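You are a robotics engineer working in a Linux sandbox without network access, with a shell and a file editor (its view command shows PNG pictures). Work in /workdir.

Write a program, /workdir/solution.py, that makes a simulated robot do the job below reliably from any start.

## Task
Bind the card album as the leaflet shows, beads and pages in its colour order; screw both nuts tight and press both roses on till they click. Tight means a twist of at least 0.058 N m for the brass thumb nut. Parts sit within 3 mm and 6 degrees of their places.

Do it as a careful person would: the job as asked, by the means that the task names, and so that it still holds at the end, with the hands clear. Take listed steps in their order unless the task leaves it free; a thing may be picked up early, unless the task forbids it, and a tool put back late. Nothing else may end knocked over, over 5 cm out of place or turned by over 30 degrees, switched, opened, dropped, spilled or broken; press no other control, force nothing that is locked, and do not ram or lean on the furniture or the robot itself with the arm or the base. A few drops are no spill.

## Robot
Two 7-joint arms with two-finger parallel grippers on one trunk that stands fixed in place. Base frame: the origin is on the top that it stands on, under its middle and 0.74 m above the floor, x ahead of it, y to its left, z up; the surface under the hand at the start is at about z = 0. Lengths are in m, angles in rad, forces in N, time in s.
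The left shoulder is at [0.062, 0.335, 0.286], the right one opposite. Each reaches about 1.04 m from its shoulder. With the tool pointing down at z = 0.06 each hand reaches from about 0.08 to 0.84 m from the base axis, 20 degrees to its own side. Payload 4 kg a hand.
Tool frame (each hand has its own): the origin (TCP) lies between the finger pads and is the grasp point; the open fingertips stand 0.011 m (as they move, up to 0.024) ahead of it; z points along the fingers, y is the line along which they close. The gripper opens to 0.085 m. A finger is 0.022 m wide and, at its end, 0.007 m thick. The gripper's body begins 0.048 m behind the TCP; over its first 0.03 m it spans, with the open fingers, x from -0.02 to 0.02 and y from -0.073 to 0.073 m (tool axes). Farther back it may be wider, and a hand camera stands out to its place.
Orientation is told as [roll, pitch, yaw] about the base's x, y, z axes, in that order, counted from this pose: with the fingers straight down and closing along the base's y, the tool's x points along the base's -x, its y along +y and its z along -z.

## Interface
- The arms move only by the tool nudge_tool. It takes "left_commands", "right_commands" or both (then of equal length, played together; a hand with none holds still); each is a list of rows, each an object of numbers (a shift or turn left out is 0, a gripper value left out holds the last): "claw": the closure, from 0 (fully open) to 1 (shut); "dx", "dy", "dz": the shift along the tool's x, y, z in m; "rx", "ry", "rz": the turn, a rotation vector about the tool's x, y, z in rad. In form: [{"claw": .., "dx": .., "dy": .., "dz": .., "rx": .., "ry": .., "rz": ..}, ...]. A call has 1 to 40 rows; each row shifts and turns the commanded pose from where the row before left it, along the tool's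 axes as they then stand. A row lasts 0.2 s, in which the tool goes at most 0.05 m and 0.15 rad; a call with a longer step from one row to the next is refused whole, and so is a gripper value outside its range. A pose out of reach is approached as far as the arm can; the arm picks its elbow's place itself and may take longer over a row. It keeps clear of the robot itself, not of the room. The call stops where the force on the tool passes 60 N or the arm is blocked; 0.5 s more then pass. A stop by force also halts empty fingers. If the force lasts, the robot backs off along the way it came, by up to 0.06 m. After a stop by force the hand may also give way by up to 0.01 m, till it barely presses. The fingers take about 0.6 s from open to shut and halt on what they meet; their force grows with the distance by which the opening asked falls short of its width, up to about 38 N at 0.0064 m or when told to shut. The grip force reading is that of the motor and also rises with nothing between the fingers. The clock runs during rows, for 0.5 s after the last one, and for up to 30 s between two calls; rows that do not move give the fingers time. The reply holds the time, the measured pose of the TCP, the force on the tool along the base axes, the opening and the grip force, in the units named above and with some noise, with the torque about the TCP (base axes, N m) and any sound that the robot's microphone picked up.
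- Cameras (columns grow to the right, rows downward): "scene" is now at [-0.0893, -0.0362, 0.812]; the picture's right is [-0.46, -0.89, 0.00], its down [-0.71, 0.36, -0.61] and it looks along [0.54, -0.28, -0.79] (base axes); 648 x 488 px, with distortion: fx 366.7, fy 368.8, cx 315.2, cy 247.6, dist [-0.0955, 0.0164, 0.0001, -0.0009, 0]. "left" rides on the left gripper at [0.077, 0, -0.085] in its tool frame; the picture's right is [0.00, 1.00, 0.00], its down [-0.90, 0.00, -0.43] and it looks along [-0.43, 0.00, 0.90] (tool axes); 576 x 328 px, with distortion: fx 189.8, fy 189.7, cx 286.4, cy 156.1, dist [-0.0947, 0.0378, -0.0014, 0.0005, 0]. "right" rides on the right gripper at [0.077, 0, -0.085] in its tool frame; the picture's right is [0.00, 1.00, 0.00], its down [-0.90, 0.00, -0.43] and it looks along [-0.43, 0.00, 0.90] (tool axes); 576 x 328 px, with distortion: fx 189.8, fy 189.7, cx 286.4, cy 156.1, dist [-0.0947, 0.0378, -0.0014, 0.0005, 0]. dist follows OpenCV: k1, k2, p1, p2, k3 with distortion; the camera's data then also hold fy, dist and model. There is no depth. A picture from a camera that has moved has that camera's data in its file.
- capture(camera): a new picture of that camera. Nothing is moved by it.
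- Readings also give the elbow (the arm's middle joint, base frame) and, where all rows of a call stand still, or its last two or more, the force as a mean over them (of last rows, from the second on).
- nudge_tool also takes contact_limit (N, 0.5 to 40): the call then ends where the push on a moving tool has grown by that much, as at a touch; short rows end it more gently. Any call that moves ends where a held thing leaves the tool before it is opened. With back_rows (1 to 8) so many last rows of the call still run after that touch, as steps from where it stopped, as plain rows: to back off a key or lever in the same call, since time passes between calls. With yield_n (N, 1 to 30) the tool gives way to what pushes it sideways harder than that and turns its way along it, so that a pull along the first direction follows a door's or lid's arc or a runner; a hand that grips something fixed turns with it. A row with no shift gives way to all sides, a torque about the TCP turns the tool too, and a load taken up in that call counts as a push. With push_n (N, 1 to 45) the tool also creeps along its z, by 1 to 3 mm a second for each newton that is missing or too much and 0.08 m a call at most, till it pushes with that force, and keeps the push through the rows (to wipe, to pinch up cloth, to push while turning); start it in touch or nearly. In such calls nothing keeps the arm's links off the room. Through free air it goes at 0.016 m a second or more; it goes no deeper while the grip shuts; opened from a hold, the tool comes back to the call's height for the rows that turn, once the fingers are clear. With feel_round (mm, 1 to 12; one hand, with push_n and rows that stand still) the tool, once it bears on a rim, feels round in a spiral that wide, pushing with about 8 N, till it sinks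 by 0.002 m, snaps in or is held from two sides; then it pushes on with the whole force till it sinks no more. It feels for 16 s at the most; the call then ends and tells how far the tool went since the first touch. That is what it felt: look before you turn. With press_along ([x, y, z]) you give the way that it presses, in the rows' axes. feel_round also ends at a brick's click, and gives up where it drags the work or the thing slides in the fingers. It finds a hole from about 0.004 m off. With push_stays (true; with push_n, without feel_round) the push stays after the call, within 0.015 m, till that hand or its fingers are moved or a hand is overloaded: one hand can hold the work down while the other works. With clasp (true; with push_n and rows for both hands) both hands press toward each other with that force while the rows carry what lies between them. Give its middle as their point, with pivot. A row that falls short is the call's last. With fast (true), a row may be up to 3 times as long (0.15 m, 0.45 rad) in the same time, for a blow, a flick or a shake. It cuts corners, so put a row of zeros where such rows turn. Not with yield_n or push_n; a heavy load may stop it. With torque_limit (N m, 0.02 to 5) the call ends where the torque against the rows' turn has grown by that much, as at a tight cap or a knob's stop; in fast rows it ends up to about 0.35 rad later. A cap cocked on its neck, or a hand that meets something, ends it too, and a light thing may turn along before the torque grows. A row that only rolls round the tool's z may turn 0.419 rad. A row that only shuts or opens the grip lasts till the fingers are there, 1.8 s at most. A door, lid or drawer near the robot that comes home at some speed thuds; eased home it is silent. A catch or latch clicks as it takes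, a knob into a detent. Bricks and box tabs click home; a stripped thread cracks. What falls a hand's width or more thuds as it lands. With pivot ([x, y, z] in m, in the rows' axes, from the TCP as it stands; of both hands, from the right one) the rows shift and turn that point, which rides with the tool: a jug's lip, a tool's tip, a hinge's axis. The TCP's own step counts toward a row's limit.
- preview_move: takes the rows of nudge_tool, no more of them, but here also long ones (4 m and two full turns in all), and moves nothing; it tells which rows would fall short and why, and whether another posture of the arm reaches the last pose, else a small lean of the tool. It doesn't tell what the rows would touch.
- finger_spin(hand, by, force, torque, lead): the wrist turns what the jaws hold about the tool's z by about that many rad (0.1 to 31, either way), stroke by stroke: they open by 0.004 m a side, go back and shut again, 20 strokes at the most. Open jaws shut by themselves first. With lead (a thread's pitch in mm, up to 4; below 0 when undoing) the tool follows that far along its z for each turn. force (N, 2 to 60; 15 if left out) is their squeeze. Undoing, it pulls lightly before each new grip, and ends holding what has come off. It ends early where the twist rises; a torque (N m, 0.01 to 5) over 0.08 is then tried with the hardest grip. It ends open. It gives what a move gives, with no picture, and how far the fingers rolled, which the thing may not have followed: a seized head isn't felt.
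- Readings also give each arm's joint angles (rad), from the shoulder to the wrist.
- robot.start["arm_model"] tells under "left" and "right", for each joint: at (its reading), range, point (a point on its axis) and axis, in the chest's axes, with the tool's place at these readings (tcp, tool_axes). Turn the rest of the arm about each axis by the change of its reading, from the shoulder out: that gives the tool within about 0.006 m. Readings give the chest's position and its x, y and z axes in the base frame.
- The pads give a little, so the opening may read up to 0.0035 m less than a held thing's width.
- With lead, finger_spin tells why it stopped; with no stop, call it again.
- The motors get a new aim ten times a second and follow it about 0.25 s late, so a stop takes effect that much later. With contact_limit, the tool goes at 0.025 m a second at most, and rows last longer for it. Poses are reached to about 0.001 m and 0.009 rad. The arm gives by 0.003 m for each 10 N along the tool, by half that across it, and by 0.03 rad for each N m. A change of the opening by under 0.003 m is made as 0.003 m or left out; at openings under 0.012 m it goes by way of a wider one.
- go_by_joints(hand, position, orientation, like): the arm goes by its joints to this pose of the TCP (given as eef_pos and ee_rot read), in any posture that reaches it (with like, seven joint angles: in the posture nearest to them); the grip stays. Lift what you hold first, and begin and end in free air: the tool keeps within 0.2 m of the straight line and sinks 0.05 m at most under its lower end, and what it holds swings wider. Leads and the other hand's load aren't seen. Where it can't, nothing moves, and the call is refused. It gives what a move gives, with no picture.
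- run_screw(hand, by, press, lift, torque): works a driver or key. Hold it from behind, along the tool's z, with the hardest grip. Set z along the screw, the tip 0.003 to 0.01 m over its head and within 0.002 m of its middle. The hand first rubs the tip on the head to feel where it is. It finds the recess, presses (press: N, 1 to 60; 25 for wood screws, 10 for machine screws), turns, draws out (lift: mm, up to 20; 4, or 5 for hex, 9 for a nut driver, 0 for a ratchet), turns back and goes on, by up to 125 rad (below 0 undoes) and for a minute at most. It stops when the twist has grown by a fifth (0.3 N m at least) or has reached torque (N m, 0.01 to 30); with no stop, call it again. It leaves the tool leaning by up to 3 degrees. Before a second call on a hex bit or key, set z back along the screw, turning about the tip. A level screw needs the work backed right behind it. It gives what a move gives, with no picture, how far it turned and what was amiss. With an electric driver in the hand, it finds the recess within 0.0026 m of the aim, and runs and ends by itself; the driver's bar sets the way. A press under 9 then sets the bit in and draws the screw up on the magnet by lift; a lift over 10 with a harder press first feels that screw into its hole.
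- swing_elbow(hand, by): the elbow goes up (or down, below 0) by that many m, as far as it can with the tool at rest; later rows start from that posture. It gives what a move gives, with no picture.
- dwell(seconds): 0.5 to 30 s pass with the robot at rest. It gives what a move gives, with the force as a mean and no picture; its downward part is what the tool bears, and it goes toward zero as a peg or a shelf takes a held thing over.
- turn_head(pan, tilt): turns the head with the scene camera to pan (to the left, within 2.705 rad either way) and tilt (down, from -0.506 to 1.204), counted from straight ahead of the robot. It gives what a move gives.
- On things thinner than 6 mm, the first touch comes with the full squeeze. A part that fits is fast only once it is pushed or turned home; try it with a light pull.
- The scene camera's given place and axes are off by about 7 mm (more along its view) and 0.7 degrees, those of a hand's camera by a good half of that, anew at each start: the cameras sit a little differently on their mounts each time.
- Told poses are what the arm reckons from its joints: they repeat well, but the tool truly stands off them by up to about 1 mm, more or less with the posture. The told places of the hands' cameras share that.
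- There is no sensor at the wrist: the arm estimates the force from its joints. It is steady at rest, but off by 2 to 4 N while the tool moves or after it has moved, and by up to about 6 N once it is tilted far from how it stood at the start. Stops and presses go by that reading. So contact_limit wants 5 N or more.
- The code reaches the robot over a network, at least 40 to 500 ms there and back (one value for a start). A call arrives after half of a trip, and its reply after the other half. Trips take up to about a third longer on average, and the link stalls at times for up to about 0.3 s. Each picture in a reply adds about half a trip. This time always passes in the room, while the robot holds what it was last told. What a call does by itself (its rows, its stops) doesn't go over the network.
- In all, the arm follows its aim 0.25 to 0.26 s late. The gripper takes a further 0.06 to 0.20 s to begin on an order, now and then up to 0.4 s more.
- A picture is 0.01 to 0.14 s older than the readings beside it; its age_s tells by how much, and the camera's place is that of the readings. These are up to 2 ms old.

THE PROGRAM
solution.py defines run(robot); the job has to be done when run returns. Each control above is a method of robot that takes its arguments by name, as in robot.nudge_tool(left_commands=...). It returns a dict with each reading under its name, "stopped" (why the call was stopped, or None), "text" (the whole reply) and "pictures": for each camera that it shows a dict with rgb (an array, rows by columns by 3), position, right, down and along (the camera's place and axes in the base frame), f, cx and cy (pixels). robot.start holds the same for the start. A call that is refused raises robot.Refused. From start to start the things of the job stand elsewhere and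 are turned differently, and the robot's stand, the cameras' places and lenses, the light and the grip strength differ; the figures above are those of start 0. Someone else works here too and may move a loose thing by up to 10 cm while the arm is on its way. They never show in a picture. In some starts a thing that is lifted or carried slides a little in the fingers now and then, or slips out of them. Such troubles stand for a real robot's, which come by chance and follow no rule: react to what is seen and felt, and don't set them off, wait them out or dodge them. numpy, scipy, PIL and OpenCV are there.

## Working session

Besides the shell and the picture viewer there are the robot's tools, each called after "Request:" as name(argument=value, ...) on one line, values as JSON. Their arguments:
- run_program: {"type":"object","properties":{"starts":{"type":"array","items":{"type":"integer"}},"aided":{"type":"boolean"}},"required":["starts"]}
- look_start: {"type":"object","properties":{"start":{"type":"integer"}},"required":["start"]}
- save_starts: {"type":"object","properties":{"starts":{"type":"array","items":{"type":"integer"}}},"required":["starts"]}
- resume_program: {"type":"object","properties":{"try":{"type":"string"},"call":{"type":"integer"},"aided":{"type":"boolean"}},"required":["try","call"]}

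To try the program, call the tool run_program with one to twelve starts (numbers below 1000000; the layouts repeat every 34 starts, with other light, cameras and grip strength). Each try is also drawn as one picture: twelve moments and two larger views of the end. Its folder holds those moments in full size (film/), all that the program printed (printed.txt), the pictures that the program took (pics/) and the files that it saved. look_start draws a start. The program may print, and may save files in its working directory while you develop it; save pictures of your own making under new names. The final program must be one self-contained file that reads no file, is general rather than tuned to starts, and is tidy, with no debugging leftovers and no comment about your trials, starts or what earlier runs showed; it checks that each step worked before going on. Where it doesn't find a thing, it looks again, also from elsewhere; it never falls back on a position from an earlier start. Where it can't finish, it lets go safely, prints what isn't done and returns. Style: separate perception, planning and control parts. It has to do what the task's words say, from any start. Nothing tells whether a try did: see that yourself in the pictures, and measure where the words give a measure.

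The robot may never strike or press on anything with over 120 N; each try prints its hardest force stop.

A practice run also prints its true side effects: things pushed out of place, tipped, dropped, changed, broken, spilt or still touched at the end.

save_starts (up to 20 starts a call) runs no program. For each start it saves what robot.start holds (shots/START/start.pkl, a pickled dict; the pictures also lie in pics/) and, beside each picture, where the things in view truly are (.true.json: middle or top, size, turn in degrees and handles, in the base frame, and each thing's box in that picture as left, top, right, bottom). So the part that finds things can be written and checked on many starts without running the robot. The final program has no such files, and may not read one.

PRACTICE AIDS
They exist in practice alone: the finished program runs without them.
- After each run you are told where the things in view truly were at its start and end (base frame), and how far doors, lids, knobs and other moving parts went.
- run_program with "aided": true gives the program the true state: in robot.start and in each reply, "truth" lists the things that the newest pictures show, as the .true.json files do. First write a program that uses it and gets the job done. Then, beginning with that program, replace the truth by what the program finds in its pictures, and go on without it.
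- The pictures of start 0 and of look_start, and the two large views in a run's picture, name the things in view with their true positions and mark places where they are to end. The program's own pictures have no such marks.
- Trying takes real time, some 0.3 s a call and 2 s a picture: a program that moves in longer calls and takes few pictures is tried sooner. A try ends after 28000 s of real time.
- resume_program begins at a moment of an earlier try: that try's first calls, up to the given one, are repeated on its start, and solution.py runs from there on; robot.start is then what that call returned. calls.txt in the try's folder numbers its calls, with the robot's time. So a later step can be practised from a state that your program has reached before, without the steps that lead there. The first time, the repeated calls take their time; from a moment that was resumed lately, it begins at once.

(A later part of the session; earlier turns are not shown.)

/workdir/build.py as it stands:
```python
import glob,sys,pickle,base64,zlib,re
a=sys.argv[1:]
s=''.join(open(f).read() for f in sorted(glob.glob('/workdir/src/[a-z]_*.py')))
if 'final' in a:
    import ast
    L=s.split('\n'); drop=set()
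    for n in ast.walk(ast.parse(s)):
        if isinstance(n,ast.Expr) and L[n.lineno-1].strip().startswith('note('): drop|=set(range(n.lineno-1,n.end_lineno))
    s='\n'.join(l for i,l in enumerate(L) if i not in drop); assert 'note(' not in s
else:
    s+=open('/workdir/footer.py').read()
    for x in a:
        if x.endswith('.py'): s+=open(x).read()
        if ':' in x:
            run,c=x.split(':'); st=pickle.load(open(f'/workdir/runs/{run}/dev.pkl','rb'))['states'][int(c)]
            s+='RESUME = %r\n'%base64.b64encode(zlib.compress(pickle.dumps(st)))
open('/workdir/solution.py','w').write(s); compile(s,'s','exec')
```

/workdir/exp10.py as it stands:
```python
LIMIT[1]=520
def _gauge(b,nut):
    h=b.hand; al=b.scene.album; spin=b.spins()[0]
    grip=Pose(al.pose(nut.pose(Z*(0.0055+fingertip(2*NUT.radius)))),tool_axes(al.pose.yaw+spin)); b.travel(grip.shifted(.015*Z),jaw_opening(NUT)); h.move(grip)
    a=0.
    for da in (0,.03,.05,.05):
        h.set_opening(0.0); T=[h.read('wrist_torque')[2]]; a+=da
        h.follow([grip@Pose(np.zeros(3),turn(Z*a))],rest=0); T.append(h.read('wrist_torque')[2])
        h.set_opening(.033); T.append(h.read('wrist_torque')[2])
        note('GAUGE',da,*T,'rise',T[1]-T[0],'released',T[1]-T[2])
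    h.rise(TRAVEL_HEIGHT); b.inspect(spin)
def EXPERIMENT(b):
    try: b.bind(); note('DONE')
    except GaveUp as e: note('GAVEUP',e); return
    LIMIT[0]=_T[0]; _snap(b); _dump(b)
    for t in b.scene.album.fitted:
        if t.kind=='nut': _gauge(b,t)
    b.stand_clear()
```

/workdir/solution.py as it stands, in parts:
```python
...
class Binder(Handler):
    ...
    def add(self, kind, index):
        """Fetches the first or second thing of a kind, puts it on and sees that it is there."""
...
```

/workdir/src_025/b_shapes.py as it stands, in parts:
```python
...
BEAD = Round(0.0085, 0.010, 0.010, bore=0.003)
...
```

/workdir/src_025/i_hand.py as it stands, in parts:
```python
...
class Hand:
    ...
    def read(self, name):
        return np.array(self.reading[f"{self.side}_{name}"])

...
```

```bash
cd /workdir; cat src/i_hand.py; sed -n 1,300p src/j_job.py
```

```text
# ======================================================================================
# Control: one hand
# ======================================================================================

FULL_OPENING = 0.085
TOUCH = 6.0  # N
NUT_TORQUE = 0.08  # N m; 0.058 counts as tight
NUT_PITCH = 1.0  # mm
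LONGEST_SPIN = 5.7  # rad in one call, which keeps the calls short


class Hand:
    """Moves a hand by rows, and keeps track of the pose that it was told to take."""

    def __init__(self, robot, side):
        self.robot, self.side, self.reading = robot, side, robot.start
        self.command = self.pose
        self.mount, self.gains = np.zeros(6), np.ones(3, np.float32)
        self.heard = ""

    def read(self, name):
        return np.array(self.reading[f"{self.side}_{name}"])

    @property
    def pose(self):
        return Pose(self.read("eef_pos"), Rotation.from_euler("xyz", self.read("ee_rot")).as_matrix() @ TOOL_DOWN)

    @property
    def joints(self):
        return self.read("joint angles")

    @property
    def opening(self):
        return float(self.read("gripper_width"))

    def call(self, control, aim=None, **arguments):
        """Runs a control of the robot; returns why it stopped early or was refused, if it was."""
        try:
            self.reading = getattr(self.robot, control)(**arguments)
        except self.robot.Refused as refusal:
            note("REFUSED", control, refusal)
            self.reading = {**self.robot.dwell(seconds=0.5), "stopped": f"refused: {refusal}"}
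        self.heard += f" {self.reading.get('heard', '')}"
        pose = self.pose
        arrived = aim is not None and not self.reading["stopped"] and (
            np.linalg.norm(aim.p - pose.p) < 0.003 and np.linalg.norm(rotation_vector(aim.R.T @ pose.R)) < 0.02)
        self.command = aim.shifted(0.3 * (pose.p - aim.p)) if arrived else pose
        return self.reading["stopped"]

    def follow(self, poses, opening=None, rest=1, **options):
        """Goes through the poses, a row each, and then stands still for some rows."""
        poses = list(poses) + [poses[-1] if poses else self.command] * rest
        for first in range(0, len(poses), 40):
            batch, rows = poses[first:first + 40], []
            for before, after in zip([poses[first - 1] if first else self.command] + batch, batch):
                step = before.inverse() @ after
                rows.append(dict(zip(("dx", "dy", "dz", "rx", "ry", "rz"),
                                     np.r_[step.p, rotation_vector(step.R)].tolist())))
            if opening is not None:
                rows[0]["claw"] = float(np.clip(1 - opening / FULL_OPENING, 0, 1))
            stopped = self.call("nudge_tool", batch[-1], **{f"{self.side}_commands": rows}, **options)
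            if stopped:
                return stopped
        return None

    def take_posture(self, pose, joints):
        """Goes by the joints to this pose, in the posture nearest to these angles; returns whether it did."""
        orientation = Rotation.from_matrix(pose.R @ TOOL_DOWN).as_euler("xyz")
        return not self.call("go_by_joints", pose, hand=self.side, position=pose.p.tolist(),
                             orientation=orientation.tolist(), like=joints.tolist())

    def move(self, goal, step=ROW_SHIFT, **options):
        return self.follow(line(self.command, goal, step=step), **options)

    def rise(self, height, **options):
        """Goes straight up or down till the TCP is at this height."""
        return self.move(self.command.shifted(Z * (height - self.pose.p[2])), **options)

    def lower_gently(self, height, force=TOUCH):
        return self.rise(height, step=0.004, rest=0, contact_limit=force)

    def press_down(self, height, force):
        """Goes down to this height, on through stops by force for as long as it gets further."""
        before = np.inf
        while height + 0.0025 < self.pose.p[2] < before - 0.0015:
            before = self.pose.p[2]
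            self.lower_gently(height, force)
        return self.pose.p[2] < height + 0.0035

    def circle_down(self, start, end, radius=0.0008):
        """Goes down between these heights in small circles, so that a bore finds its way over a step."""
        centre, heights = self.command, np.arange(start, end, -0.0002)
        circling = [centre.at_height(height).shifted(radius * turn(Z * 1.1 * row) @ X)
                    for row, height in enumerate(heights)]
        return self.follow(circling + [centre.at_height(end)])

    def approach(self, goal, points=np.zeros((1, 3)), tolerance=0.0007):
        """Comes down to the goal, and again with a better aim if these tool points stand beside their places."""
        aim = goal
        self.move(aim)
        for _ in range(3):
            error = (goal(points) - self.pose(points)) * [1, 1, 0]
            if np.linalg.norm(error, axis=1).max() < tolerance:
                break
            aim = aim.shifted(0.5 * error.mean(0))
            self.follow([aim.shifted(0.005 * Z), aim])

    def twist(self, angle):
        """Screws the nut between the jaws on by this angle at most, and opens; returns whether it came tight."""
        centre, calls = self.command.p, int(np.ceil(angle / LONGEST_SPIN))
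        for _ in range(calls):
            stopped = self.call("finger_spin", hand=self.side, by=angle / calls, force=15, torque=NUT_TORQUE,
                                lead=NUT_PITCH)
            note("twist", angle / calls, self.reading.get("fingers rolled"), self.reading.get("strokes"), stopped, self.heard.strip(), (self.pose.p - centre) * 1e3, self.opening)
            self.set_opening(jaw_opening(NUT))
            if stopped:
                return "twist" in stopped
            self.move(Pose(centre, self.command.R).at_height(self.command.p[2]))
        return False

    def set_opening(self, opening):
        self.follow([], opening, rest=2)

    def look(self):
        picture = self.robot.capture(camera=self.side)["pictures"][self.side]
        return View(picture, self.pose, self.opening, self.mount, self.gains)


# ======================================================================================
# Control: the job
# ======================================================================================

GRIP_LIFT = 0.0006  # a thing rises by so much as the fingers squeeze it
LEFT_HAND_REST = np.array([0.40, 0.13, 0.53])
SURVEY = [Pose(np.array(place), tool_axes(np.radians(yaw), lean)) for *place, yaw, lean in (
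    (0.25, -0.19, 0.20, 0, 0), (0.41, -0.2, 0.17, 0, 0), (0.57, -0.2, 0.17, 0, 0), (0.55, -0.17, 0.15, -90, 0),
    (0.79, -0.2, 0.17, -179, 0.35), (0.66, -0.2, 0.17, -179, 0), (0.50, -0.2, 0.17, -179, 0))]


class GaveUp(Exception):
    pass


class Handler:
    """Looks for the loose things, takes them and sets them down."""

    def __init__(self, robot):
        self.robot, self.hand = robot, Hand(robot, "right")
        self.kinematics = Kinematics(robot.start, "right")
        self.scene = self.planner = self.held = None
        self.random = np.random.default_rng()

    def make_ready(self):
        """Takes the left hand out of the way, and brings the right elbow outward."""
        left = Hand(self.robot, "left")
        left.move(Pose(LEFT_HAND_REST, left.command.R))
        self.hand.take_posture(SURVEY[0], self.kinematics.inverse(SURVEY[0], USUAL_POSTURE, SWIVEL))

    def survey(self, shift):
        """Pictures of the whole mat, free of their colour cast."""
        views = []
        for pose in SURVEY:
            self.hand.move(pose.shifted(shift))
            views.append(self.hand.look())
        gains = colour_gains(views)
        self.hand.gains *= gains
        for view in views:
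            view.rgb *= gains
        return views

    def read_order(self, table):
        """Faces the leaflet; returns its pose and the order of its beads and pages."""
        for x, y, z in ((0, -0.12, 0.19), (0.05, -0.14, 0.2), (-0.05, -0.12, 0.18), (0, -0.09, 0.19)):
            self.hand.move(Pose(np.array([table.mat.p[0] + x, y, z]), tool_axes(-np.pi / 2, 1.2)))
            view = self.hand.look()
            leaflet, score = find_leaflet(view, table)
            order = read_leaflet(view, leaflet) if score > 0.25 else None
            note("leaflet", score, order)
            if order:
                return leaflet, order
        raise GaveUp("the leaflet could not be read")

    def explore(self):
        """Calibrates the camera, finds the things and reads the leaflet; returns its order."""
        for shift in (np.zeros(3), 0.03 * Y, -0.04 * Y):
            views = self.survey(shift)
            self.hand.mount, boards = calibrate(views)
            table = find_table(views, boards)
            if table and any(board.kind == "back cover" for board in boards):
                break
        else:
            raise GaveUp("the back cover could not be found on the mat")
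        back = next(board for board in boards if board.kind == "back cover")
        boards.remove(back)
        leaflet, order = self.read_order(table)
        self.scene = Scene(table, leaflet, Album(Pose.level(*back.pose.p[:2], MAT_TOP, back.pose.yaw)), boards)
        self.planner = Planner(self.kinematics, self.scene)
        for view in views:
            self.scene.notice(view)
        return order

    def search(self):
        """Looks over the whole mat again, each time from a little elsewhere."""
        note("search")
        self.straighten()
        shift = self.random.uniform(-1, 1, 3) * [0.02, 0.05, 0.0]
        for pose in SURVEY:
            if self.travel(pose.shifted(shift), FULL_OPENING):
                view = self.hand.look()
                self.scene.notice_boards(view, search=True)
                self.scene.notice(view)

    def route(self, goal):
        load = self.held.pose(underside(self.held.shape)) if self.held else np.zeros((0, 3))
        return self.planner.route(self.hand.command, self.hand.joints, goal, load)

    def travel(self, goal, opening=None):
        """Goes to the goal by way of the travelling height; returns whether it got there."""
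        route = self.route(goal)
        if route is None or self.hand.follow(route[0], opening):
            return False
        error = goal.inverse() @ self.hand.pose
        note("fell short", error.p * 1e3, rotation_vector(error.R)) if np.linalg.norm(error.p) > 0.003 else None
        return np.linalg.norm(error.p) < 0.005 and np.linalg.norm(rotation_vector(error.R)) < 0.05

    def straighten(self):
        """Brings the arm back to its usual posture if the elbow has wandered or the wrist has flipped."""
        hand = self.hand
        if hand.joints[5] < 0 or abs(self.kinematics.swivel(hand.joints) - SWIVEL) > 0.7:
            note("straighten", hand.joints, self.kinematics.swivel(hand.joints))
            if not self.travel(Pose(HUB, tool_axes(lean_and_yaw(hand.pose.R)[1])), FULL_OPENING):
                hand.rise(HUB[2])
            for joints in self.planner.way_back(hand.joints):
                if not hand.take_posture(self.kinematics.forward(joints)[0], joints):
                    break
            note("straightened", hand.joints, self.kinematics.swivel(hand.joints))

    def first_grasp(self, thing, yaws=YAWS, leans=LEANS, barely=False):
        """The best grasp that the arm can get to, and its lean."""
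        grasps = self.planner.grasps(thing, yaws, leans, self.scene.album.pose.yaw, barely)
        return next((grasp for grasp in grasps[:25] + grasps[25::8] if self.route(grasp[0])), (None, None))

    def go_to_see(self, thing, grasp):
        """Brings the camera near the thing, with the hand turned as for the grasp or else any way."""
        upward = 0.2 if isinstance(thing.shape, Board) else 0.1
        yaw = lean_and_yaw(grasp.R)[1] if grasp else self.random.choice(YAWS)
        yaws = sorted(YAWS[::3], key=lambda other: abs(wrap(other - yaw)))
        choices = ([grasp.R] if grasp else []) + [tool_axes(yaw, lean) for lean in (0.0, 0.35, 0.7) for yaw in yaws]
        poses = (viewpoint(axes, thing.middle, height, upward) for axes in choices for height in (TRAVEL_HEIGHT, 0.17))
        relief, points = Relief(self.scene, []), hand_points(FULL_OPENING)
        return any(self.travel(pose, FULL_OPENING) for pose in poses
                   if self.kinematics.reaches(pose.p, pose.R) and relief.clearance(pose(points)) > 0.015)

    def examine(self, thing, grasp):
        """Looks closely at a thing; returns what lies there and how, or None."""
        if not self.go_to_see(thing, grasp):
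            return None
        view = self.hand.look()
        self.scene.notice(view)
        seen = nearest([other for other in self.scene.loose if isinstance(other.shape, type(thing.shape))],
                       thing.middle, 0.02)
        if seen is None:
            return None
        if isinstance(seen.shape, Round):
            seen.pose = fit_part(view, seen, self.scene.table, thing.pose.R[:, 2]).pose
        else:
            seen.pose = fit_board(view, seen).pose
        note("examined", seen.kind, seen.pose.p, np.degrees(seen.pose.tilt), support([view], seen.shape, seen.pose))
        return seen

    def take(self, thing, grasp):
        """Grips the thing and lifts it; returns whether it is in the hand."""
        hand, shape = self.hand, thing.shape
        above = 0.022 * Z
        if not self.travel(grasp.shifted(above), jaw_opening(shape)):
            return False
        view = hand.look()
        spread = slack(0.002, 0.0002, 0, 0.02 * isinstance(shape, Board))
        pose = fit_pose([view], shape, thing.pose, spread, (3, 2, 1.5))
        shift = Thing(thing.kind, pose).handle[1].p - thing.handle[1].p
        note("hover", shift * 1e3, support([view], shape, pose), view.outline(shape, pose)[3])
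        kind = thing.kind
        if shape is BEAD and self.is_ready(thing):
            thing.kind = name_bead(view, pose)
        if support([view], shape, pose) < 0.3 or np.linalg.norm(shift) > 0.004 or thing.kind != kind:
            hand.rise(TRAVEL_HEIGHT)
            return False
        grasp = grasp.shifted(shift * [1, 1, 0])
        hand.follow(line(hand.command, grasp, step=0.004), rest=0, contact_limit=TOUCH)
        in_hand = hand.pose.inverse() @ pose.shifted(GRIP_LIFT * Z)
        if hand.pose.p[2] < grasp.p[2] + 0.003:
            hand.set_opening(0.0)
            if self.grips(thing):
                self.held = centred(Thing(thing.kind, in_hand))
                note("gripped", hand.opening, self.held.pose.p * 1e3, in_hand.p * 1e3)
                self.scene.loose.remove(thing)
                hand.rise(TRAVEL_HEIGHT)
                return self.still_holds()
            hand.set_opening(jaw_opening(shape))
        hand.rise(TRAVEL_HEIGHT)
        return False

    def grips(self, thing):
        handle = thing.handle[0]
        return handle.shoulder - 0.004 < self.hand.opening < np.hypot(2 * handle.radius, handle.height) + 0.001

    def still_holds(self):
        """Whether the thing is still in the hand; if not, it is looked for."""
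        if self.held and not self.grips(self.held):
            note("lost", self.held.kind, self.hand.pose.p)
            kind, self.held = self.held.kind, None
            self.recover(kind, self.hand.pose.p)
        return self.held is not None

    def recover(self, kind, place):
        """Looks for a thing that was lost at this place; a small part is taken off a board that it has fallen on."""
        self.search()
        for board in self.scene.open_boards() if isinstance(SHAPES[kind], Round) else []:
            if np.linalg.norm((board.middle - place)[:2]) < 0.2 and self.go_to_see(board, None):
                part = find_on_board(self.hand.look(), board, kind, self.scene.album.things())
                note("on board", board.kind, part.middle, part.score)
                if part.score > 0.62:
                    self.scene.loose.append(part)
                    self.bring_near(part)
                    self.scene.loose = [thing for thing in self.scene.loose if thing is not part]

    def parking(self, lean, reserved):
        """Where to set down the held thing, which was taken with this lean; off the reserved places if it can be."""
        held = self.held
        ends = [end for _, end in landings(held, held.pose.R[:, 2], lean)[:4]]
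        for kept, end in itertools.product([reserved, ()] if reserved else [()], ends):
            poses = list(self.planner.parkings(held, held.pose, end, self.hand.command, kept))
            for pose in poses[:40] + poses[40::6]:
                if self.planner.is_easy_to_take(Thing(held.kind, pose @ held.pose)) and self.route(pose):
                    return pose
        raise GaveUp(f"there is no room to set down the {held.kind}")

    def set_down(self, lean, reserved=()):
        """Puts the held thing on a free place of the mat, as near to flat as the lean allows."""
        hand, held, parking = self.hand, self.held, self.parking(lean, reserved)
        arrived = self.travel(parking.shifted(0.014 * Z))
        if self.still_holds() and arrived:
            hand.lower_gently(parking.p[2] - 0.001)
            self.release()
            pose = parking @ held.pose
            if isinstance(held.shape, Round) and pose.tilt < 1.3:
                pose = Pose.level(*Thing(held.kind, pose).middle[:2], MAT_TOP)
            self.scene.loose.append(Thing(held.kind, pose, 0.0))

    def release(self):
        self.hand.set_opening(jaw_opening(self.held.shape) - 0.003)
        self.held = None
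        self.hand.rise(TRAVEL_HEIGHT)

    def make_room(self, board, in_hand, lean):
        """Moves small parts aside if the board could not be set down anywhere; returns whether it did."""
        lean, start = landings(board, in_hand.R[:, 2], lean)[0][1], self.hand.command
        if next(self.planner.parkings(board, in_hand, lean, start), None):
            return False
        parts = [thing for thing in self.scene.loose if isinstance(thing.shape, Round)]
        places = [Thing(board.kind, pose @ in_hand) for pose in
                  self.planner.parkings(board, in_hand, lean, start, ignoring=parts)]

        def in_the_way(place):
            return [part for part in parts
                    if outside_rectangle(place.pose.inverse()(part.middle), BOARD_HALF) < part.shape.radius + 0.008]

        if not places:
            raise GaveUp(f"there is no room to set down the {board.kind}")
        place = min(places, key=lambda place: len(in_the_way(place)))
        for part in in_the_way(place):
            part = self.examine(part, self.first_grasp(part)[0])
            if part:
                self.bring_near(part, [place])
        return True

    def slide(self, part):
        """Draws a part that the fingers can't get round to a better place, with a fingertip on its top."""
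        hand, above = self.hand, 0.015 * Z
        press, shift = next(((press, shift) for shift in self.planner.slides(part)
                             for press in self.planner.presses(part, shift) if self.route(press)), (None, None))
        if press and self.travel(press.shifted(above), 0.0):
            note("slide", part.kind, shift, np.degrees(lean_and_yaw(press.R)[0]), np.degrees(lean_and_yaw(press.R)[1]))
            hand.lower_gently(press.p[2] - 0.005)
            note("touched", (hand.pose.p - press.p) * 1e3, hand.read("wrist_force"))
            hand.rise(hand.pose.p[2] - 0.0015)
            hand.move(hand.command.shifted(shift), step=0.004, contact_limit=20.0)
            note("slid", (hand.pose.p - press.p) * 1e3, hand.read("wrist_force"))
            part.pose, part.score = part.pose.shifted((hand.pose.p - press.p) * [1, 1, 0]), 0.0
            hand.rise(TRAVEL_HEIGHT)

    def bring_near(self, thing, reserved=()):
        """Takes a thing however it can be taken, and sets it down where it is easier to take."""
        grasp, lean = self.first_grasp(thing)
        if grasp is None:
            grasp, lean = self.first_grasp(thing, barely=True)
        if grasp is None:
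            if isinstance(thing.shape, Round):
                self.slide(thing)
            return
        if isinstance(thing.shape, Board):
            if self.make_room(thing, grasp.inverse() @ thing.pose, lean):
                return
            if thing.pose.p[2] > MAT_TOP + 0.004:
                reserved = [thing]  # something is hidden under it
        note("bring near", thing.kind, np.degrees(lean_and_yaw(grasp.R)[1]), np.degrees(lean))
        if self.take(thing, grasp):
            self.set_down(lean, reserved)

    def is_ready(self, thing):
        """Whether it lies flat on the mat."""
        return thing.pose.R[2, 2] > np.cos(0.04) and self.scene.table.off_mat(thing.middle) < -0.003

    def choose(self, kind, tried, misnamed):
        """The thing to try next, or None; if misnamed, a small part of any name will do."""
        small = isinstance(SHAPES[kind], Round)
        tries = {thing: sum(np.linalg.norm(thing.middle - place) < 0.02 for place in tried) + (thing.kind != kind)
                 for thing in self.scene.loose
                 if thing.kind == kind or misnamed and small and isinstance(thing.shape, Round)}

        def cost(thing):
            return (np.linalg.norm(thing.middle - self.scene.album.pose.p) + 0.2 * (not self.is_ready(thing))
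                    + 10 * self.scene.table.off_mat(thing.middle).clip(0) + tries[thing])

        return min((thing for thing in tries if tries[thing] < 2), key=cost, default=None)
```

```bash
cd /workdir; sed -n 301,560p src/j_job.py; cat footer.py; cat exp12.py
```

```text
    def fetch(self, kind, spins):
        """Takes a thing of this kind from straight above; a board with the hand at one of these angles to it."""
        for searches in range(6):
            if searches:
                self.search()
            tried = []
            while len(tried) < 8 and (thing := self.choose(kind, tried, searches > 0)):
                self.straighten()
                again = any(np.linalg.norm(thing.middle - place) < 0.02 for place in tried)
                tried.append(thing.middle)
                grasp = None if again else self.upright_grasp(thing, spins) or self.first_grasp(thing)[0]
                thing = self.examine(thing, grasp)
                if thing and thing.kind == kind:
                    grasp = self.upright_grasp(thing, spins)
                    if grasp is None:
                        self.bring_near(thing)
                    elif self.take(thing, grasp):
                        return
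        raise GaveUp(f"no {kind} could be taken")

    def upright_grasp(self, thing, spins):
        if not self.is_ready(thing):
            return None
        if isinstance(thing.shape, Round):
            return self.first_grasp(thing, YAWS, [0.0])[0]
        grasps = (self.first_grasp(thing, [thing.pose.yaw + spin], [0.0])[0] for spin in spins)
        return next((grasp for grasp in grasps if grasp), None)


class Binder(Handler):
    """Puts the album together."""

    def __init__(self, robot):
        super().__init__(robot)
        self.steps = None

    def spins(self):
        """The angles to the album at which the hand can work over it, the squarest first."""
        album = self.scene.album
        spins = [spin for spin in SPINS if all(
            self.route(Pose(album.pose(place + 0.05 * Z), tool_axes(album.pose.yaw + spin + more)))
            for place, more in ((POSTS[0], 0.08), (POSTS[1], -0.08)))]
        if not spins:
            raise GaveUp("the album lies out of reach")
        return spins

    def inspect(self, spin):
        """Looks at the album from over its button, and from higher if it has moved; returns the picture."""
        album = self.scene.album
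        for height in (TRAVEL_HEIGHT, TRAVEL_HEIGHT, 0.26, TRAVEL_HEIGHT, 0.3, TRAVEL_HEIGHT):
            before = album.pose
            over = Pose(before(BUTTON), tool_axes(before.yaw + spin)).at_height(height)
            if self.travel(over, FULL_OPENING):
                view = self.hand.look()
                found = album.locate(view)
                note("album", found, (album.pose.p - before.p) * 1e3, np.degrees(wrap(album.pose.yaw - before.yaw)),
                     support([view], album.posts(), album.pose))
                if found and height == TRAVEL_HEIGHT and np.linalg.norm(album.pose.p - before.p) < 0.01:
                    return view
        raise GaveUp(f"the {album.top().kind} is not where it belongs")

    def measure_held(self, view):
        """Finds how the thing sits in the fingers; returns whether it sits well enough to go on."""
        held = self.held
        fit = fit_held(view, held)
        note("held", (fit.pose.p - held.pose.p) * 1e3, rotation_vector(fit.pose.R @ held.pose.R.T) * 1e3, fit.score)
        if fit.score > (0.6 if isinstance(held.shape, Board) else 0.25):
            held.pose = fit.pose
            return held.pose.tilt < 0.2
        return False

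    def over_seat(self, seat, height, spin):
        """The tool's pose that holds the thing level over its seat, at this height in the album."""
        album, held = self.scene.album, self.held
        goal = album.pose @ seat.at_height(height)
        if isinstance(held.shape, Board):
            return goal @ held.pose.inverse()
        axes = tool_axes(album.pose.yaw + spin)
        axes = turn_onto(axes @ held.pose.R[:, 2], Z) @ axes
        return Pose(goal.p - axes @ held.pose.p, axes)

    def hover(self, seat, height, spin):
        """Brings the held thing beside its pins and looks; returns the picture if the thing sits well."""
        shape = self.held.shape
        aside = self.scene.album.pose.R @ X * (0.022 if isinstance(shape, Board) else shape.radius)
        arrived = self.travel(self.over_seat(seat, height, spin).shifted(aside))
        view = self.hand.look() if self.still_holds() and arrived else None
        return view if view and self.measure_held(view) else None

    def line_up(self, seat, tip, spin):
        """Brings the held thing just over pins whose tips are at this height; returns whether it is there."""
        hand, album, board = self.hand, self.scene.album, isinstance(self.held.shape, Board)
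        view = self.hover(seat, tip + 0.008, spin)
        if view is None:
            return False
        view = view.without(Thing(self.held.kind, view.tool @ self.held.pose).bodies(0.0005) + album.caps())
        pins = Stud(seat.p) if self.held.kind == "rose" else album.posts()
        note("posts", support([view], pins, album.pose), album.is_in_place(view))
        if not album.refine(view, pins) and not album.is_in_place(view):
            return False
        goal = self.over_seat(seat, tip + 0.003, spin)
        hand.approach(goal, self.held.pose(POSTS if board else np.zeros((1, 3))))
        note("lined up", (hand.pose.p - goal.p) * 1e3, rotation_vector(hand.pose.R @ goal.R.T) * 1e3)
        return True

    def sink_to(self, depth, seat, spin):
        """Lowers the held thing this far past the posts' tips; returns whether it went."""
        hand = self.hand
        went = hand.press_down(self.over_seat(seat, POST_TOP - depth, spin).p[2], TOUCH)
        if went and isinstance(self.held.shape, Board):
            self.measure_held(hand.look())
            holes = (hand.pose @ self.held.pose)(POSTS)[:, 2] - MAT_TOP - POST_TOP
            note("holes", holes * 1e3)
            return holes.max() < 0.004 - depth
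        return went

    def thread(self, seat, spin):
        """Slides the held bead or board down the posts; returns whether it has reached its seat."""
        if not self.sink_to(0.0065, seat, spin):
            note("missed the tips", (self.hand.pose.p - self.over_seat(seat, POST_TOP, spin).p) * 1e3)
            return False
        step = self.over_seat(seat, POST_TOP - THREAD_LENGTH, spin).p[2]
        self.hand.circle_down(step + 0.001, step - 0.003)
        if not self.sink_to(min(0.0145, POST_TOP - seat.p[2] + 0.001), seat, spin):
            note("caught on the step", (self.hand.pose.p - self.over_seat(seat, POST_TOP, spin).p) * 1e3)
            return False
        handle = (self.hand.pose @ self.held.pose)(BUTTON * isinstance(self.held.shape, Board))
        seated = self.hand.pose.p[2] - handle[2] + MAT_TOP + seat.p[2]
        return self.hand.press_down(seated - 0.001, 8.0)

    def start_nut(self, seat, spin):
        """Sets the held nut on its post and gives it its first turns; returns whether it went on."""
        hand, tip = self.hand, self.over_seat(seat, POST_TOP, spin).p[2]
        hand.lower_gently(tip - 0.007, 5.0)
        if hand.pose.p[2] > tip - 0.0025:
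            hand.circle_down(tip, tip - 0.0035)
        note("nut touch", (hand.pose.p[2] - tip) * 1e3)
        if hand.pose.p[2] > tip - 0.0025:
            return False
        hand.twist(17.0)
        return True

    def tighten(self, nut):
        """Screws a started nut down till it is tight, with a look at the album between the turns."""
        album, hand = self.scene.album, self.hand
        for angle in (11.0,) + (3.0,) * 7:
            self.straighten()
            spin = self.spins()[0]
            place = album.pose(nut.pose(Z * (0.0055 + fingertip(2 * NUT.radius))))
            grip = Pose(place, tool_axes(album.pose.yaw + spin))
            if self.travel(grip.shifted(0.015 * Z), jaw_opening(NUT)):
                hand.lower_gently(grip.p[2])
                tight = hand.pose.p[2] < grip.p[2] + 0.003 and hand.twist(angle)
                hand.rise(TRAVEL_HEIGHT)
                if album.is_seated(self.inspect(spin), nut) and tight:
                    return
        raise GaveUp("a nut could not be screwed tight")

    def press_on(self, seat, spin):
        """Presses the held rose onto its stud; returns whether it clicked."""
        hand, home = self.hand, self.over_seat(seat, seat.p[2], spin).p[2]

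        def clicked():
            return "snap" in hand.heard or "click" in hand.heard

        def on_stud():
            return hand.pose.p[2] < home + STUD_HEIGHT / 2

        hand.heard = ""
        hand.lower_gently(home - 0.002, 5.0)
        note("rose", (hand.pose.p - self.over_seat(seat, seat.p[2], spin).p) * 1e3, hand.heard.strip())
        if not clicked() and not on_stud():
            hand.follow([], rest=10, push_n=30, feel_round=3)
        for force in (15, 28, 40):
            if not clicked() and on_stud():
                hand.lower_gently(home - 0.018, force)
        return clicked()

    def put_on(self, seat, spin):
        """Fits the held thing to the album and lets go of it; returns whether it did."""
        kind = self.held.kind
        fit = {"nut": self.start_nut, "rose": self.press_on}.get(kind, self.thread)
        tip = seat.p[2] + STUD_HEIGHT if kind == "rose" else POST_TOP
        if isinstance(self.held.shape, Board) and not self.hover(seat, tip + 0.05, spin):
            return False
        for _ in range(3):
            if not self.line_up(seat, tip, spin):
                break
            if fit(seat, spin):
                self.release()
                return True
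            self.hand.rise(TRAVEL_HEIGHT, step=0.008)
        return False

    def add(self, kind, index):
        """Fetches the first or second thing of a kind, puts it on and sees that it is there."""
        album = self.scene.album
        for _ in range(5):
            self.straighten()
            spins, thing = self.spins(), Thing(kind, album.seat(kind, index))
            self.fetch(kind, spins)
            if self.put_on(thing.pose, spins[0]):
                album.fitted.append(thing)
                if album.is_seated(self.inspect(spins[0]), thing, 0.007 if kind == "nut" else 0.003):
                    return self.tighten(thing) if kind == "nut" else None
                album.fitted.pop()
                self.recover(kind, album.pose.p)
            elif self.still_holds():
                self.set_down(0.0)
            self.inspect(spins[0])
        raise GaveUp(f"the {kind} could not be fitted")

    def bind(self):
        self.make_ready()
        order = self.explore()
        self.steps = [(kind, index) for kind in order + ["front cover", "nut", "rose"]
                      for index in range(1 if isinstance(SHAPES[kind], Board) else 2)]
        self.straighten()
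        self.inspect(self.spins()[0])
        self.work()

    def work(self):
        while self.steps:
            self.add(*self.steps[0])
            self.steps.pop(0)

    def stand_clear(self):
        """Sets down what the hand may still hold, and lifts it well clear."""
        if self.held:
            with contextlib.suppress(GaveUp):
                self.set_down(0.0)
        if self.held:
            self.hand.lower_gently(MAT_TOP)
            self.release()
        self.hand.rise(max(self.hand.pose.p[2], 0.22))


def run(robot):
    binder = Binder(robot)
    try:
        binder.bind()
    except (GaveUp, robot.Refused) as reason:
        left = ", ".join(kind for kind, _ in binder.steps) if binder.steps else "the whole album"
        print(f"Not finished, as {reason}. Not done: {left}.")
    else:
        print("The album is bound: both nuts came tight and both roses clicked.")
    with contextlib.suppress(robot.Refused):
        binder.stand_clear()


# ---- development harness
import pickle, time, traceback, base64, zlib
np.set_printoptions(precision=2, suppress=True, linewidth=200)
_LOG = []; _F = []; _N = [0]; _T = [0.0]; _VIEWS = []
def _fmt(w):
    if isinstance(w, (float, np.floating)): return '%.3f' % w
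    if isinstance(w, np.ndarray) and np.abs(w).max() < 1 and len(w) == 3 and np.abs(w*1000-np.round(w*1000)).max() >= 0: return np.array2string(w, precision=4)
    return str(w)
def note(*words):
    _F[0].write('c%d p%d t%.0f ' % (_N[0], len(_VIEWS) - 1, _T[0]) + ' '.join(map(_fmt, words)) + '\n'); _F[0].flush()
class _Spy:
    def __init__(s, r): s.r = r; s.start = r.start; s.Refused = r.Refused
    def __getattr__(s, name):
        def f(**k):
            if _T[0] > LIMIT[0] + LIMIT[1]: raise RuntimeError('dev time limit')
            r = getattr(s.r, name)(**k); _N[0] += 1; _T[0] = r.get('t', _T[0])
            _LOG.append((_N[0], name, {a: (len(b) if 'commands' in a else b) for a, b in k.items()}, {a: b for a, b in r.items() if a not in ('pictures', 'arm_model')}))
            if r.get('stopped'): note('  stop:', name, r['stopped'][:70], r['right_eef_pos'], r['right_wrist_force'])
            return r
        return f
_look = Hand.look
def _spylook(self):
    v = _look(self)
    _VIEWS.append(dict(png=cv2.imencode('.png', np.round(v.rgb/self.gains).astype('u1'))[1], focal=v.focal, middle=v.middle, dist=v.distortion, told=(v.told.p, v.told.R), tool=(v.tool.p, v.tool.R), opening=self.opening, call=_N[0]))
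    return v
Hand.look = _spylook
def _enc(o):
    if isinstance(o, (Pose, Thing, Album, Table, Scene, Kinematics)): return ('@', type(o).__name__, {k: _enc(v) for k, v in o.__dict__.items()})
    if isinstance(o, list): return [_enc(x) for x in o]
    return o
def _dec(o):
    if isinstance(o, tuple) and len(o) == 3 and isinstance(o[0], str) and o[0] == '@':
        x = object.__new__(globals()[o[1]]); x.__dict__.update({k: _dec(v) for k, v in o[2].items()}); return x
    if isinstance(o, list): return [_dec(x) for x in o]
    return o
_STATES = {}
def _snap(b):
    _STATES[_N[0]] = dict(scene=_enc(b.scene), kin=_enc(b.kinematics), mount=b.hand.mount, gains=b.hand.gains, steps=list(b.steps or []), held=_enc(b.held), command=_enc(b.hand.command), call=_N[0], pics=len(_VIEWS))
_add = Binder.add
def _spyadd(self, *a):
    LIMIT[0] = _T[0]; _snap(self); note('=====', *a); _dump(self); return _add(self, *a)
Binder.add = _spyadd
def _dump(b): pickle.dump(dict(log=_LOG, views=_VIEWS, states=_STATES, mount=b.hand.mount, gains=b.hand.gains), open('dev.pkl', 'wb'))
_run = run; _BS = []
_init = Handler.__init__
def _spyinit(self, robot): _BS.append(self); _init(self, robot)
Handler.__init__ = _spyinit
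def run(robot):
    _F.append(open('notes.txt', 'w')); t = time.process_time(); robot = _Spy(robot); LIMIT[0] = _T[0] = robot.start['t']
    try:
        if RESUME:
            st = pickle.loads(zlib.decompress(base64.b64decode(RESUME))); b = object.__new__(Binder); _BS.append(b); _N[0] = st['call']
            b.robot = robot; b.random = np.random.default_rng(); b.hand = Hand(robot, 'right'); b.hand.mount = st['mount']; b.hand.gains = st['gains']; b.hand.command = _dec(st['command']); b.kinematics = _dec(st['kin']); b.scene = _dec(st['scene'])
            b.planner = Planner(b.kinematics, b.scene); b.held = _dec(st['held']); b.steps = st['steps']
            (EXPERIMENT or Binder.work)(b)
        elif EXPERIMENT: EXPERIMENT(Binder(robot))
        else: _run(robot)
    except Exception:
        note(traceback.format_exc()); print(traceback.format_exc()[-80:])
    note('end; cpu', time.process_time() - t); _snap(_BS[0]); _dump(_BS[0])
LIMIT = [0, 170]; RESUME = None; EXPERIMENT = None
LIMIT[1]=1200
```

```bash
cd /workdir; python - <<'E'
p='src/j_job.py'; s=open(p).read()
s=s.replace("if part.score > 0.62:","if part.score > (0.59 if part.shape is BEAD else 0.62):")
open(p,'w').write(s)
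E
cat lint.py | head -40; head -30 mock.py; python build.py exp12.py; (time timeout 500 python t20.py | tail -5)
```

```text
import ast,re,builtins,symtable
s=open('/workdir/solution.py').read(); T=ast.parse(s)
for i,l in enumerate(s.split('\n')):
    if len(l)>120: print('long',i+1,len(l))
words=re.findall(r'\w+',s)
import collections; C=collections.Counter(words)
for n in ast.walk(T):
    if isinstance(n,(ast.FunctionDef,ast.ClassDef)) and C[n.name]==1 and not n.name.startswith('__'): print('unused def',n.name)
    if isinstance(n,ast.FunctionDef):
        st={x.id for x in ast.walk(n) if isinstance(x,ast.Name) and isinstance(x.ctx,ast.Store)}|{a.arg for a in n.args.args}
        ld={x.id for x in ast.walk(n) if isinstance(x,ast.Name) and isinstance(x.ctx,ast.Load)}
        u=st-ld-{'_','self'}
        if u: print('unused in',n.name,u)
top=symtable.symtable(s,'s','exec'); G={x.get_name() for x in top.get_symbols() if x.is_assigned() or x.is_imported()}
print('unused globals',[g for g in G if C[g]==1])
def walk(t):
    for x in t.get_symbols():
        if x.is_global() and x.get_name() not in G and not hasattr(builtins,x.get_name()): print('undefined',x.get_name(),t.get_name())
    for c in t.get_children(): walk(c)
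walk(top)
from dev import *
import dev
class Mock:
    class Refused(Exception): pass
    def __init__(s,b): s.b=b; s.pose=b.hand.pose; s.j=b.hand.joints; s.w=.085; s.start=dict(b.hand.reading); s.n=0; s.floor=None
    def rd(s,**k):
        s.n+=1; return dict(right_eef_pos=s.pose.p,right_ee_rot=Rotation.from_matrix(s.pose.R@TOOL_DOWN).as_euler('xyz'),right_gripper_width=s.w,right_wrist_force=[0,0,0],right_wrist_torque=[0,0,0],**{'right_joint angles':s.j},**{'stopped':None,**k})
    def nudge_tool(s,right_commands,**o):
        for r in right_commands:
            s.pose=s.pose@Pose(np.array([r['dx'],r['dy'],r['dz']]),turn([r['rx'],r['ry'],r['rz']])); j=s.b.kinematics.inverse(s.pose,s.j); s.j=s.j if j is None else j
            if 'claw' in r: s.w=max(.085*(1-r['claw']),.025)
        return s.rd(**({'heard':'snap'} if o.get('contact_limit',0)>10 else {}))
    def go_by_joints(s,position,orientation,like,hand): s.j=np.array(like); s.pose=s.b.kinematics.forward(s.j)[0]; return s.rd()
    def dwell(s,seconds): return s.rd()
    def finger_spin(s,by,**k):
        s.k=getattr(s,'k',0)+1
        if s.k in (2,5): s.w=.025; raise s.Refused('the controller broke the call off')
        s.w=.037; return s.rd(**{'fingers rolled':by,'strokes':1,'stopped':'the twist rose' if by<5 else None})
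    def capture(s,camera):
        w=s.b.run.d['views'][97]; c=s.pose@Pose(*w['tool']).inverse()@Pose(*w['told']); R=c.R
        return dict(pictures=dict(right=dict(rgb=cv2.imdecode(w['png'],1),f=w['focal'][0],fy=w['focal'][1],cx=w['middle'][0],cy=w['middle'][1],dist=w['dist'],position=c.p,right=R[:,0],down=R[:,1],along=R[:,2])))
if __name__=='__main__':
    r=Run('014_start209'); ks=sorted(r.d['states']); b=binder('014_start209',ks[-2]); print(b.steps); m=b.hand.robot=b.robot=Mock(b)
    dev.note=lambda *w: print(*w) if len(b.steps)<2 and w[0]!='rose' else None
    def wrap_(cls,name,val):
        f=getattr(cls,name)
        def g(*a,**k): f(*a,**k); return val
        setattr(cls,name,g)
    wrap_(Album,'is_seated',True); Album.locate=lambda s,v:(v.without(s.caps()),True)[1]; Album.refine=lambda *a:0; wrap_(Album,'is_in_place',True); Binder.measure_held=lambda *a:True
    Scene.notice=lambda *a:None; Scene.notice_boards=lambda *a,**k:None; dev.fit_part=lambda v,t,*a:t; dev.fit_pose=lambda v,s,g,*a:g; dev.support=lambda *a:1.Traceback (most recent call last):
  File "/workdir/t20.py", line 3, in <module>
    D=pickle.load(open('caps.pkl','rb')); ims=[]; bad=0
                  ~~~~^^^^^^^^^^^^^^^^^
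FileNotFoundError: [Errno 2] No such file or directory: 'caps.pkl'

real	0m0.950s
user	0m0.734s
sys	0m0.212s
```

```bash
cd /workdir; cat t20.py; cat mk20.py; ls /tmp/*.pkl 2>/dev/null; df -h /workdir | tail -1; ls runs | tail -30
```

```text
from dev import *
from t12 import mk
D=pickle.load(open('caps.pkl','rb')); ims=[]; bad=0
for d in D[:int(sys.argv[1]) if sys.argv[1:] else None]:
    v=mk(d); T=dec(d['T']); t=nearest(find_parts(v,T,[]),d['p'],.02)
    if t is None: print('none',d['run'],d['i']); t=Thing(d['kind'],Pose.level(*d['p'][:2],MAT_TOP))
    t.kind=d['kind']; f=fit_part(v,t,T); e=np.degrees(np.arccos(np.clip(f.pose.R[:,2]@d['axis'],-1,1)))
    if e>15 or d['axis'][2]<.9:
        print(d['run'],d['i'],d['kind'],d['axis'].round(1),'err',round(e),((f.middle-d['p'])*1e3).round(1),round(support([v],f.shape,f.pose),2),round(socket_credit(v,f.shape,f.pose),2))
    if e>15: bad+=1; ims.append(overlay(v,[(f.shape,f.pose)],5,(v.project(np.array([d['p']]))[0],28)))
print('bad',bad,len(D))
if ims: save('o.png',tile(ims[:24],6))
from dev import *
import re
D=[]
def add(r,i,kind,p,axis,T):
    D.append(dict(run=os.path.basename(r.dir),i=i,kind=kind,p=np.array(p),axis=unit(np.array(axis,float)),w=r.d['views'][i],mount=r.mount,gains=r.gains,T=enc(T)))
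for name,pics,c,ax in (('023_start500',[21,22,23,24],[.6765,-.293,.0195],[.16,-.98,.1]),('023_start500',[26,27,28,29],[.677,-.284,.014],[0,0,-1]),('023_start500',[31,32,33,34],[.664,-.267,.0195],[-.17,.98,.1]),('023_start477',[16,17,18,19],[.6645,-.257,.0195],[.16,-.98,.1]),('023_start477',[21,22,23,24],[.6655,-.251,.014],[0,0,-1]),('023_start477',[26,27,28,29],[.6524,-.241,.0195],[-.17,.98,.1])):
    r=Run(name); T=r.state()['scene'].table
    for i in pics: add(r,i,'rose',c,ax,T)
for d in sorted(glob.glob('runs/02[02]_*')+glob.glob('runs/01[49]_*')):
    if not os.path.exists(d+'/dev.pkl'): continue
    r=Run(os.path.basename(d)); T=r.state()['scene'].table
    for l in open(d+'/notes.txt'):
        m=re.match(r'c(\d+) p(\d+) t\d+ examined (nut|rose) \[(.*?)\] (\S+) (\S+)',l)
        if m and int(m.group(2))<r.n:
            i=int(m.group(2)); p=np.array(list(map(float,m.group(4).split())))+Z*.007
            if float(m.group(5))>1: print(d,l.strip())
            add(r,i,m.group(3),p,[0,0,-1] if '022_start500' in d and i>=121 or '020_start438' in d and i in (116,118,129,131) else [0,0,1],T)
pickle.dump(D,open('caps.pkl','wb')); print(len(D))
/dev/vda        252G  3.9G   78G   5% /
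022_start482
022_start483
022_start484
022_start485
022_start486
022_start492
022_start493
022_start499
022_start500
023_start477
023_start500
024_start438
024_start482
024_start500
025_start547
025_start548
025_start551
025_start556
025_start558
025_start559
025_start564
025_start568
025_start569
025_start574
025_start576
025_start577
026_start3
026_start551
027_start17
027_start23
```

```bash
cd /workdir; (time timeout 250 python mk20.py | tail -2); (time timeout 320 python t20.py | tail -30)
```

```text
Traceback (most recent call last):
  File "/workdir/mk20.py", line 7, in <module>
    r=Run(name); T=r.state()['scene'].table
  File "/workdir/dev.py", line 25, in __init__
    s.dir=sorted(glob.glob(f'/workdir/runs/{name}'))[-1]; s.d=pickle.load(open(s.dir+'/dev.pkl','rb')); s.mount=s.d['mount']; s.gains=s.d.get('gains',np.ones(3,'f')); s.log=s.d['log']; s.n=len(s.d['views'])
                                                                          ~~~~^^^^^^^^^^^^^^^^^^^^^^^
FileNotFoundError: [Errno 2] No such file or directory: '/workdir/runs/023_start500/dev.pkl'

real	0m0.462s
user	0m0.594s
sys	0m0.063s
Traceback (most recent call last):
  File "/workdir/t20.py", line 3, in <module>
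    D=pickle.load(open('caps.pkl','rb')); ims=[]; bad=0
                  ~~~~^^^^^^^^^^^^^^^^^
FileNotFoundError: [Errno 2] No such file or directory: 'caps.pkl'

real	0m0.475s
user	0m0.580s
sys	0m0.092s
```

```bash
cd /workdir; ls runs/023_start500 runs/025_start577 runs/027_start23; ls runs/*/dev.pkl | wc -l; ls runs/*/dev.pkl; du -sh runs; ls -la *.pkl
```

```text
runs/023_start500:
calls.txt
film.png
notes.txt
printed.txt
solution.py

runs/025_start577:
calls.txt
dev.pkl
film.png
notes.txt
printed.txt
solution.py

runs/027_start23:
calls.txt
dev.pkl
film
film.png
notes.txt
pics
printed.txt
solution.py
120
runs/007_start0/dev.pkl
runs/007_start31/dev.pkl
runs/008_start105/dev.pkl
runs/008_start106/dev.pkl
runs/008_start107/dev.pkl
runs/008_start108/dev.pkl
runs/008_start110/dev.pkl
runs/008_start111/dev.pkl
runs/008_start112/dev.pkl
runs/008_start113/dev.pkl
runs/008_start115/dev.pkl
runs/008_start116/dev.pkl
runs/008_start117/dev.pkl
runs/008_start119/dev.pkl
runs/009_start0/dev.pkl
runs/010_start0/dev.pkl
runs/011_start0/dev.pkl
runs/011_start117/dev.pkl
runs/012_start117/dev.pkl
runs/013_start117/dev.pkl
runs/014_start200/dev.pkl
runs/014_start201/dev.pkl
runs/014_start202/dev.pkl
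runs/014_start203/dev.pkl
runs/014_start204/dev.pkl
runs/014_start205/dev.pkl
runs/014_start206/dev.pkl
runs/014_start207/dev.pkl
runs/014_start208/dev.pkl
runs/014_start209/dev.pkl
runs/014_start210/dev.pkl
runs/014_start211/dev.pkl
runs/015_start1/dev.pkl
runs/015_start13/dev.pkl
runs/015_start5/dev.pkl
runs/015_start6/dev.pkl
runs/015_start8/dev.pkl
runs/015_start9/dev.pkl
runs/016_start0/dev.pkl
runs/016_start1/dev.pkl
runs/016_start10/dev.pkl
runs/016_start12/dev.pkl
runs/016_start14/dev.pkl
runs/016_start16/dev.pkl
runs/016_start17/dev.pkl
runs/016_start20/dev.pkl
runs/016_start23/dev.pkl
runs/016_start24/dev.pkl
runs/016_start7/dev.pkl
runs/016_start9/dev.pkl
runs/018_start311/dev.pkl
runs/018_start317/dev.pkl
runs/018_start319/dev.pkl
runs/018_start320/dev.pkl
runs/018_start324/dev.pkl
runs/018_start325/dev.pkl
runs/018_start327/dev.pkl
runs/018_start328/dev.pkl
runs/018_start332/dev.pkl
runs/018_start333/dev.pkl
runs/018_start334/dev.pkl
runs/018_start335/dev.pkl
runs/019_start342/dev.pkl
runs/019_start345/dev.pkl
runs/019_start353/dev.pkl
runs/019_start359/dev.pkl
runs/019_start361/dev.pkl
runs/019_start362/dev.pkl
runs/019_start366/dev.pkl
runs/019_start368/dev.pkl
runs/019_start369/dev.pkl
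runs/020_start411/dev.pkl
runs/020_start412/dev.pkl
runs/020_start420/dev.pkl
runs/020_start422/dev.pkl
runs/020_start423/dev.pkl
runs/020_start428/dev.pkl
runs/020_start433/dev.pkl
runs/020_start440/dev.pkl
runs/020_start441/dev.pkl
runs/021_start411/dev.pkl
runs/021_start412/dev.pkl
runs/021_start420/dev.pkl
runs/021_start422/dev.pkl
runs/021_start423/dev.pkl
runs/021_start428/dev.pkl
runs/021_start430/dev.pkl
runs/021_start433/dev.pkl
runs/021_start438/dev.pkl
runs/021_start439/dev.pkl
runs/021_start440/dev.pkl
runs/021_start441/dev.pkl
runs/022_start477/dev.pkl
runs/022_start480/dev.pkl
runs/022_start482/dev.pkl
runs/022_start483/dev.pkl
runs/022_start484/dev.pkl
runs/022_start485/dev.pkl
runs/022_start486/dev.pkl
runs/022_start492/dev.pkl
runs/022_start493/dev.pkl
runs/022_start499/dev.pkl
runs/023_start477/dev.pkl
runs/024_start438/dev.pkl
runs/024_start482/dev.pkl
runs/024_start500/dev.pkl
runs/025_start548/dev.pkl
runs/025_start556/dev.pkl
runs/025_start558/dev.pkl
runs/025_start559/dev.pkl
runs/025_start564/dev.pkl
runs/025_start568/dev.pkl
runs/025_start569/dev.pkl
runs/025_start574/dev.pkl
runs/025_start576/dev.pkl
runs/025_start577/dev.pkl
runs/026_start3/dev.pkl
runs/026_start551/dev.pkl
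runs/027_start17/dev.pkl
runs/027_start23/dev.pkl
2.3G	runs
-rw-r--r-- 1 agent agent  5645285 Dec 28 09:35 boards.pkl
-rw-r--r-- 1 agent agent    10456 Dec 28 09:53 cal.pkl
-rw-r--r-- 1 agent agent    81321 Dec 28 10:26 data.pkl
-rw-r--r-- 1 agent agent 14254323 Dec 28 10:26 feat.pkl
-rw-r--r-- 1 agent agent   526933 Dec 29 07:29 layouts.pkl
-rw-r--r-- 1 agent agent 39361669 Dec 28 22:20 parts.pkl
```

```bash
cd /workdir; sed -i 's|^    r=Run(name); T=r.state|    if not os.path.exists(f"runs/{name}/dev.pkl"): continue\n    r=Run(name); T=r.state|' mk20.py; (time timeout 250 python mk20.py | tail -2); (time timeout 320 python t20.py | tail -22)
```

```text
runs/019_start361 c504 p118 t1186 examined rose [ 0.6787 -0.3851  0.0035] 14.518 0.938
109
023_start477 16 rose [ 0.2 -1.   0.1] err 11 [ 0.4 -3.1 -0.1] 0.58 0.0
023_start477 17 rose [ 0.2 -1.   0.1] err 10 [-0.  -5.3  0.3] 0.51 0.0
023_start477 18 rose [ 0.2 -1.   0.1] err 14 [-0.3 -0.7 -0.6] 0.57 0.0
023_start477 19 rose [ 0.2 -1.   0.1] err 10 [ 0.  -2.5  0.1] 0.65 0.0
023_start477 21 rose [ 0.  0. -1.] err 0 [ 0.6  1.6 -0. ] 0.91 0.2
023_start477 22 rose [ 0.  0. -1.] err 0 [ 1.1  0.4 -0. ] 0.94 0.2
023_start477 23 rose [ 0.  0. -1.] err 0 [-1.2  0.2 -0. ] 0.85 0.2
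023_start477 24 rose [ 0.  0. -1.] err 0 [ 0.7  1.2 -0. ] 0.91 0.2
023_start477 26 rose [-0.2  1.   0.1] err 84 [ 1.5 -2.6 -5.5] 0.75 0.0
023_start477 27 rose [-0.2  1.   0.1] err 11 [1.4 1.4 0.2] 0.45 0.0
023_start477 28 rose [-0.2  1.   0.1] err 10 [1.4 1.2 0.6] 0.49 0.0
023_start477 29 rose [-0.2  1.   0.1] err 84 [-0.  -3.4 -5.5] 0.69 0.0
019_start345 116 rose [0. 0. 1.] err 21 [ 1.4 -1.7  2.6] 0.85 0.0
019_start361 118 rose [0. 0. 1.] err 27 [ 0.1 -2.7  4.4] 0.93 0.0
020_start428 65 rose [0. 0. 1.] err 90 [-6.5 -5.6  6.5] 0.42 0.0
020_start428 76 rose [0. 0. 1.] err 88 [-7.6 -6.2  6.7] 0.41 0.0
bad 6 109
real	0m2.940s
user	0m1.626s
sys	0m1.023s

real	0m18.626s
user	0m18.870s
sys	0m0.413s
```

```bash
cd /workdir; (timeout 300 python mock.py | tail -8); python build.py final; python lint.py; wc solution.py; grep -n "note\b" solution.py; python - <<'E'
used=set()
import glob,re
for d in glob.glob('/workdir/runs/*_start*'):
    used.add(int(d.split('start')[1]))
print(sorted(used))
for b in ('020','022','025'):
    print(b,sorted(int(d.split('start')[1])%34 for d in glob.glob(f'/workdir/runs/{b}_start*')))
E
```

```text
seated rose [0. 0. 0.] [0. 0. 0.] 1.0
done 98
GAUGE 0 0 0 0 rise 0 released 0
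GAUGE 0.03 0 0 0 rise 0 released 0
GAUGE 0.05 0 0 0 rise 0 released 0
GAUGE 0.05 0 0 0 rise 0 released 0
album True [0. 0. 0.] 0.0 1.0
[ 0.5964 -0.1375  0.22  ]
unused in square_candidates {'score'}
unused globals []
undefined self top
undefined boards top
undefined thing top
 2003 11058 98128 solution.py
[0, 1, 2, 3, 5, 6, 7, 8, 9, 10, 12, 13, 14, 16, 17, 20, 23, 24, 25, 31, 33, 105, 106, 107, 108, 110, 111, 112, 113, 115, 116, 117, 119, 200, 201, 202, 203, 204, 205, 206, 207, 208, 209, 210, 211, 305, 311, 317, 319, 320, 324, 325, 327, 328, 332, 333, 334, 335, 342, 345, 351, 353, 358, 359, 361, 362, 366, 367, 368, 369, 411, 412, 420, 422, 423, 428, 430, 433, 438, 439, 440, 441, 476, 477, 480, 482, 483, 484, 485, 486, 492, 493, 499, 500, 547, 548, 551, 556, 558, 559, 564, 568, 569, 574, 576, 577]
020 [3, 4, 12, 14, 15, 20, 22, 25, 30, 31, 32, 33]
022 [0, 1, 4, 6, 7, 8, 9, 10, 16, 17, 23, 24]
025 [3, 4, 7, 12, 14, 15, 20, 24, 25, 30, 32, 33]
```

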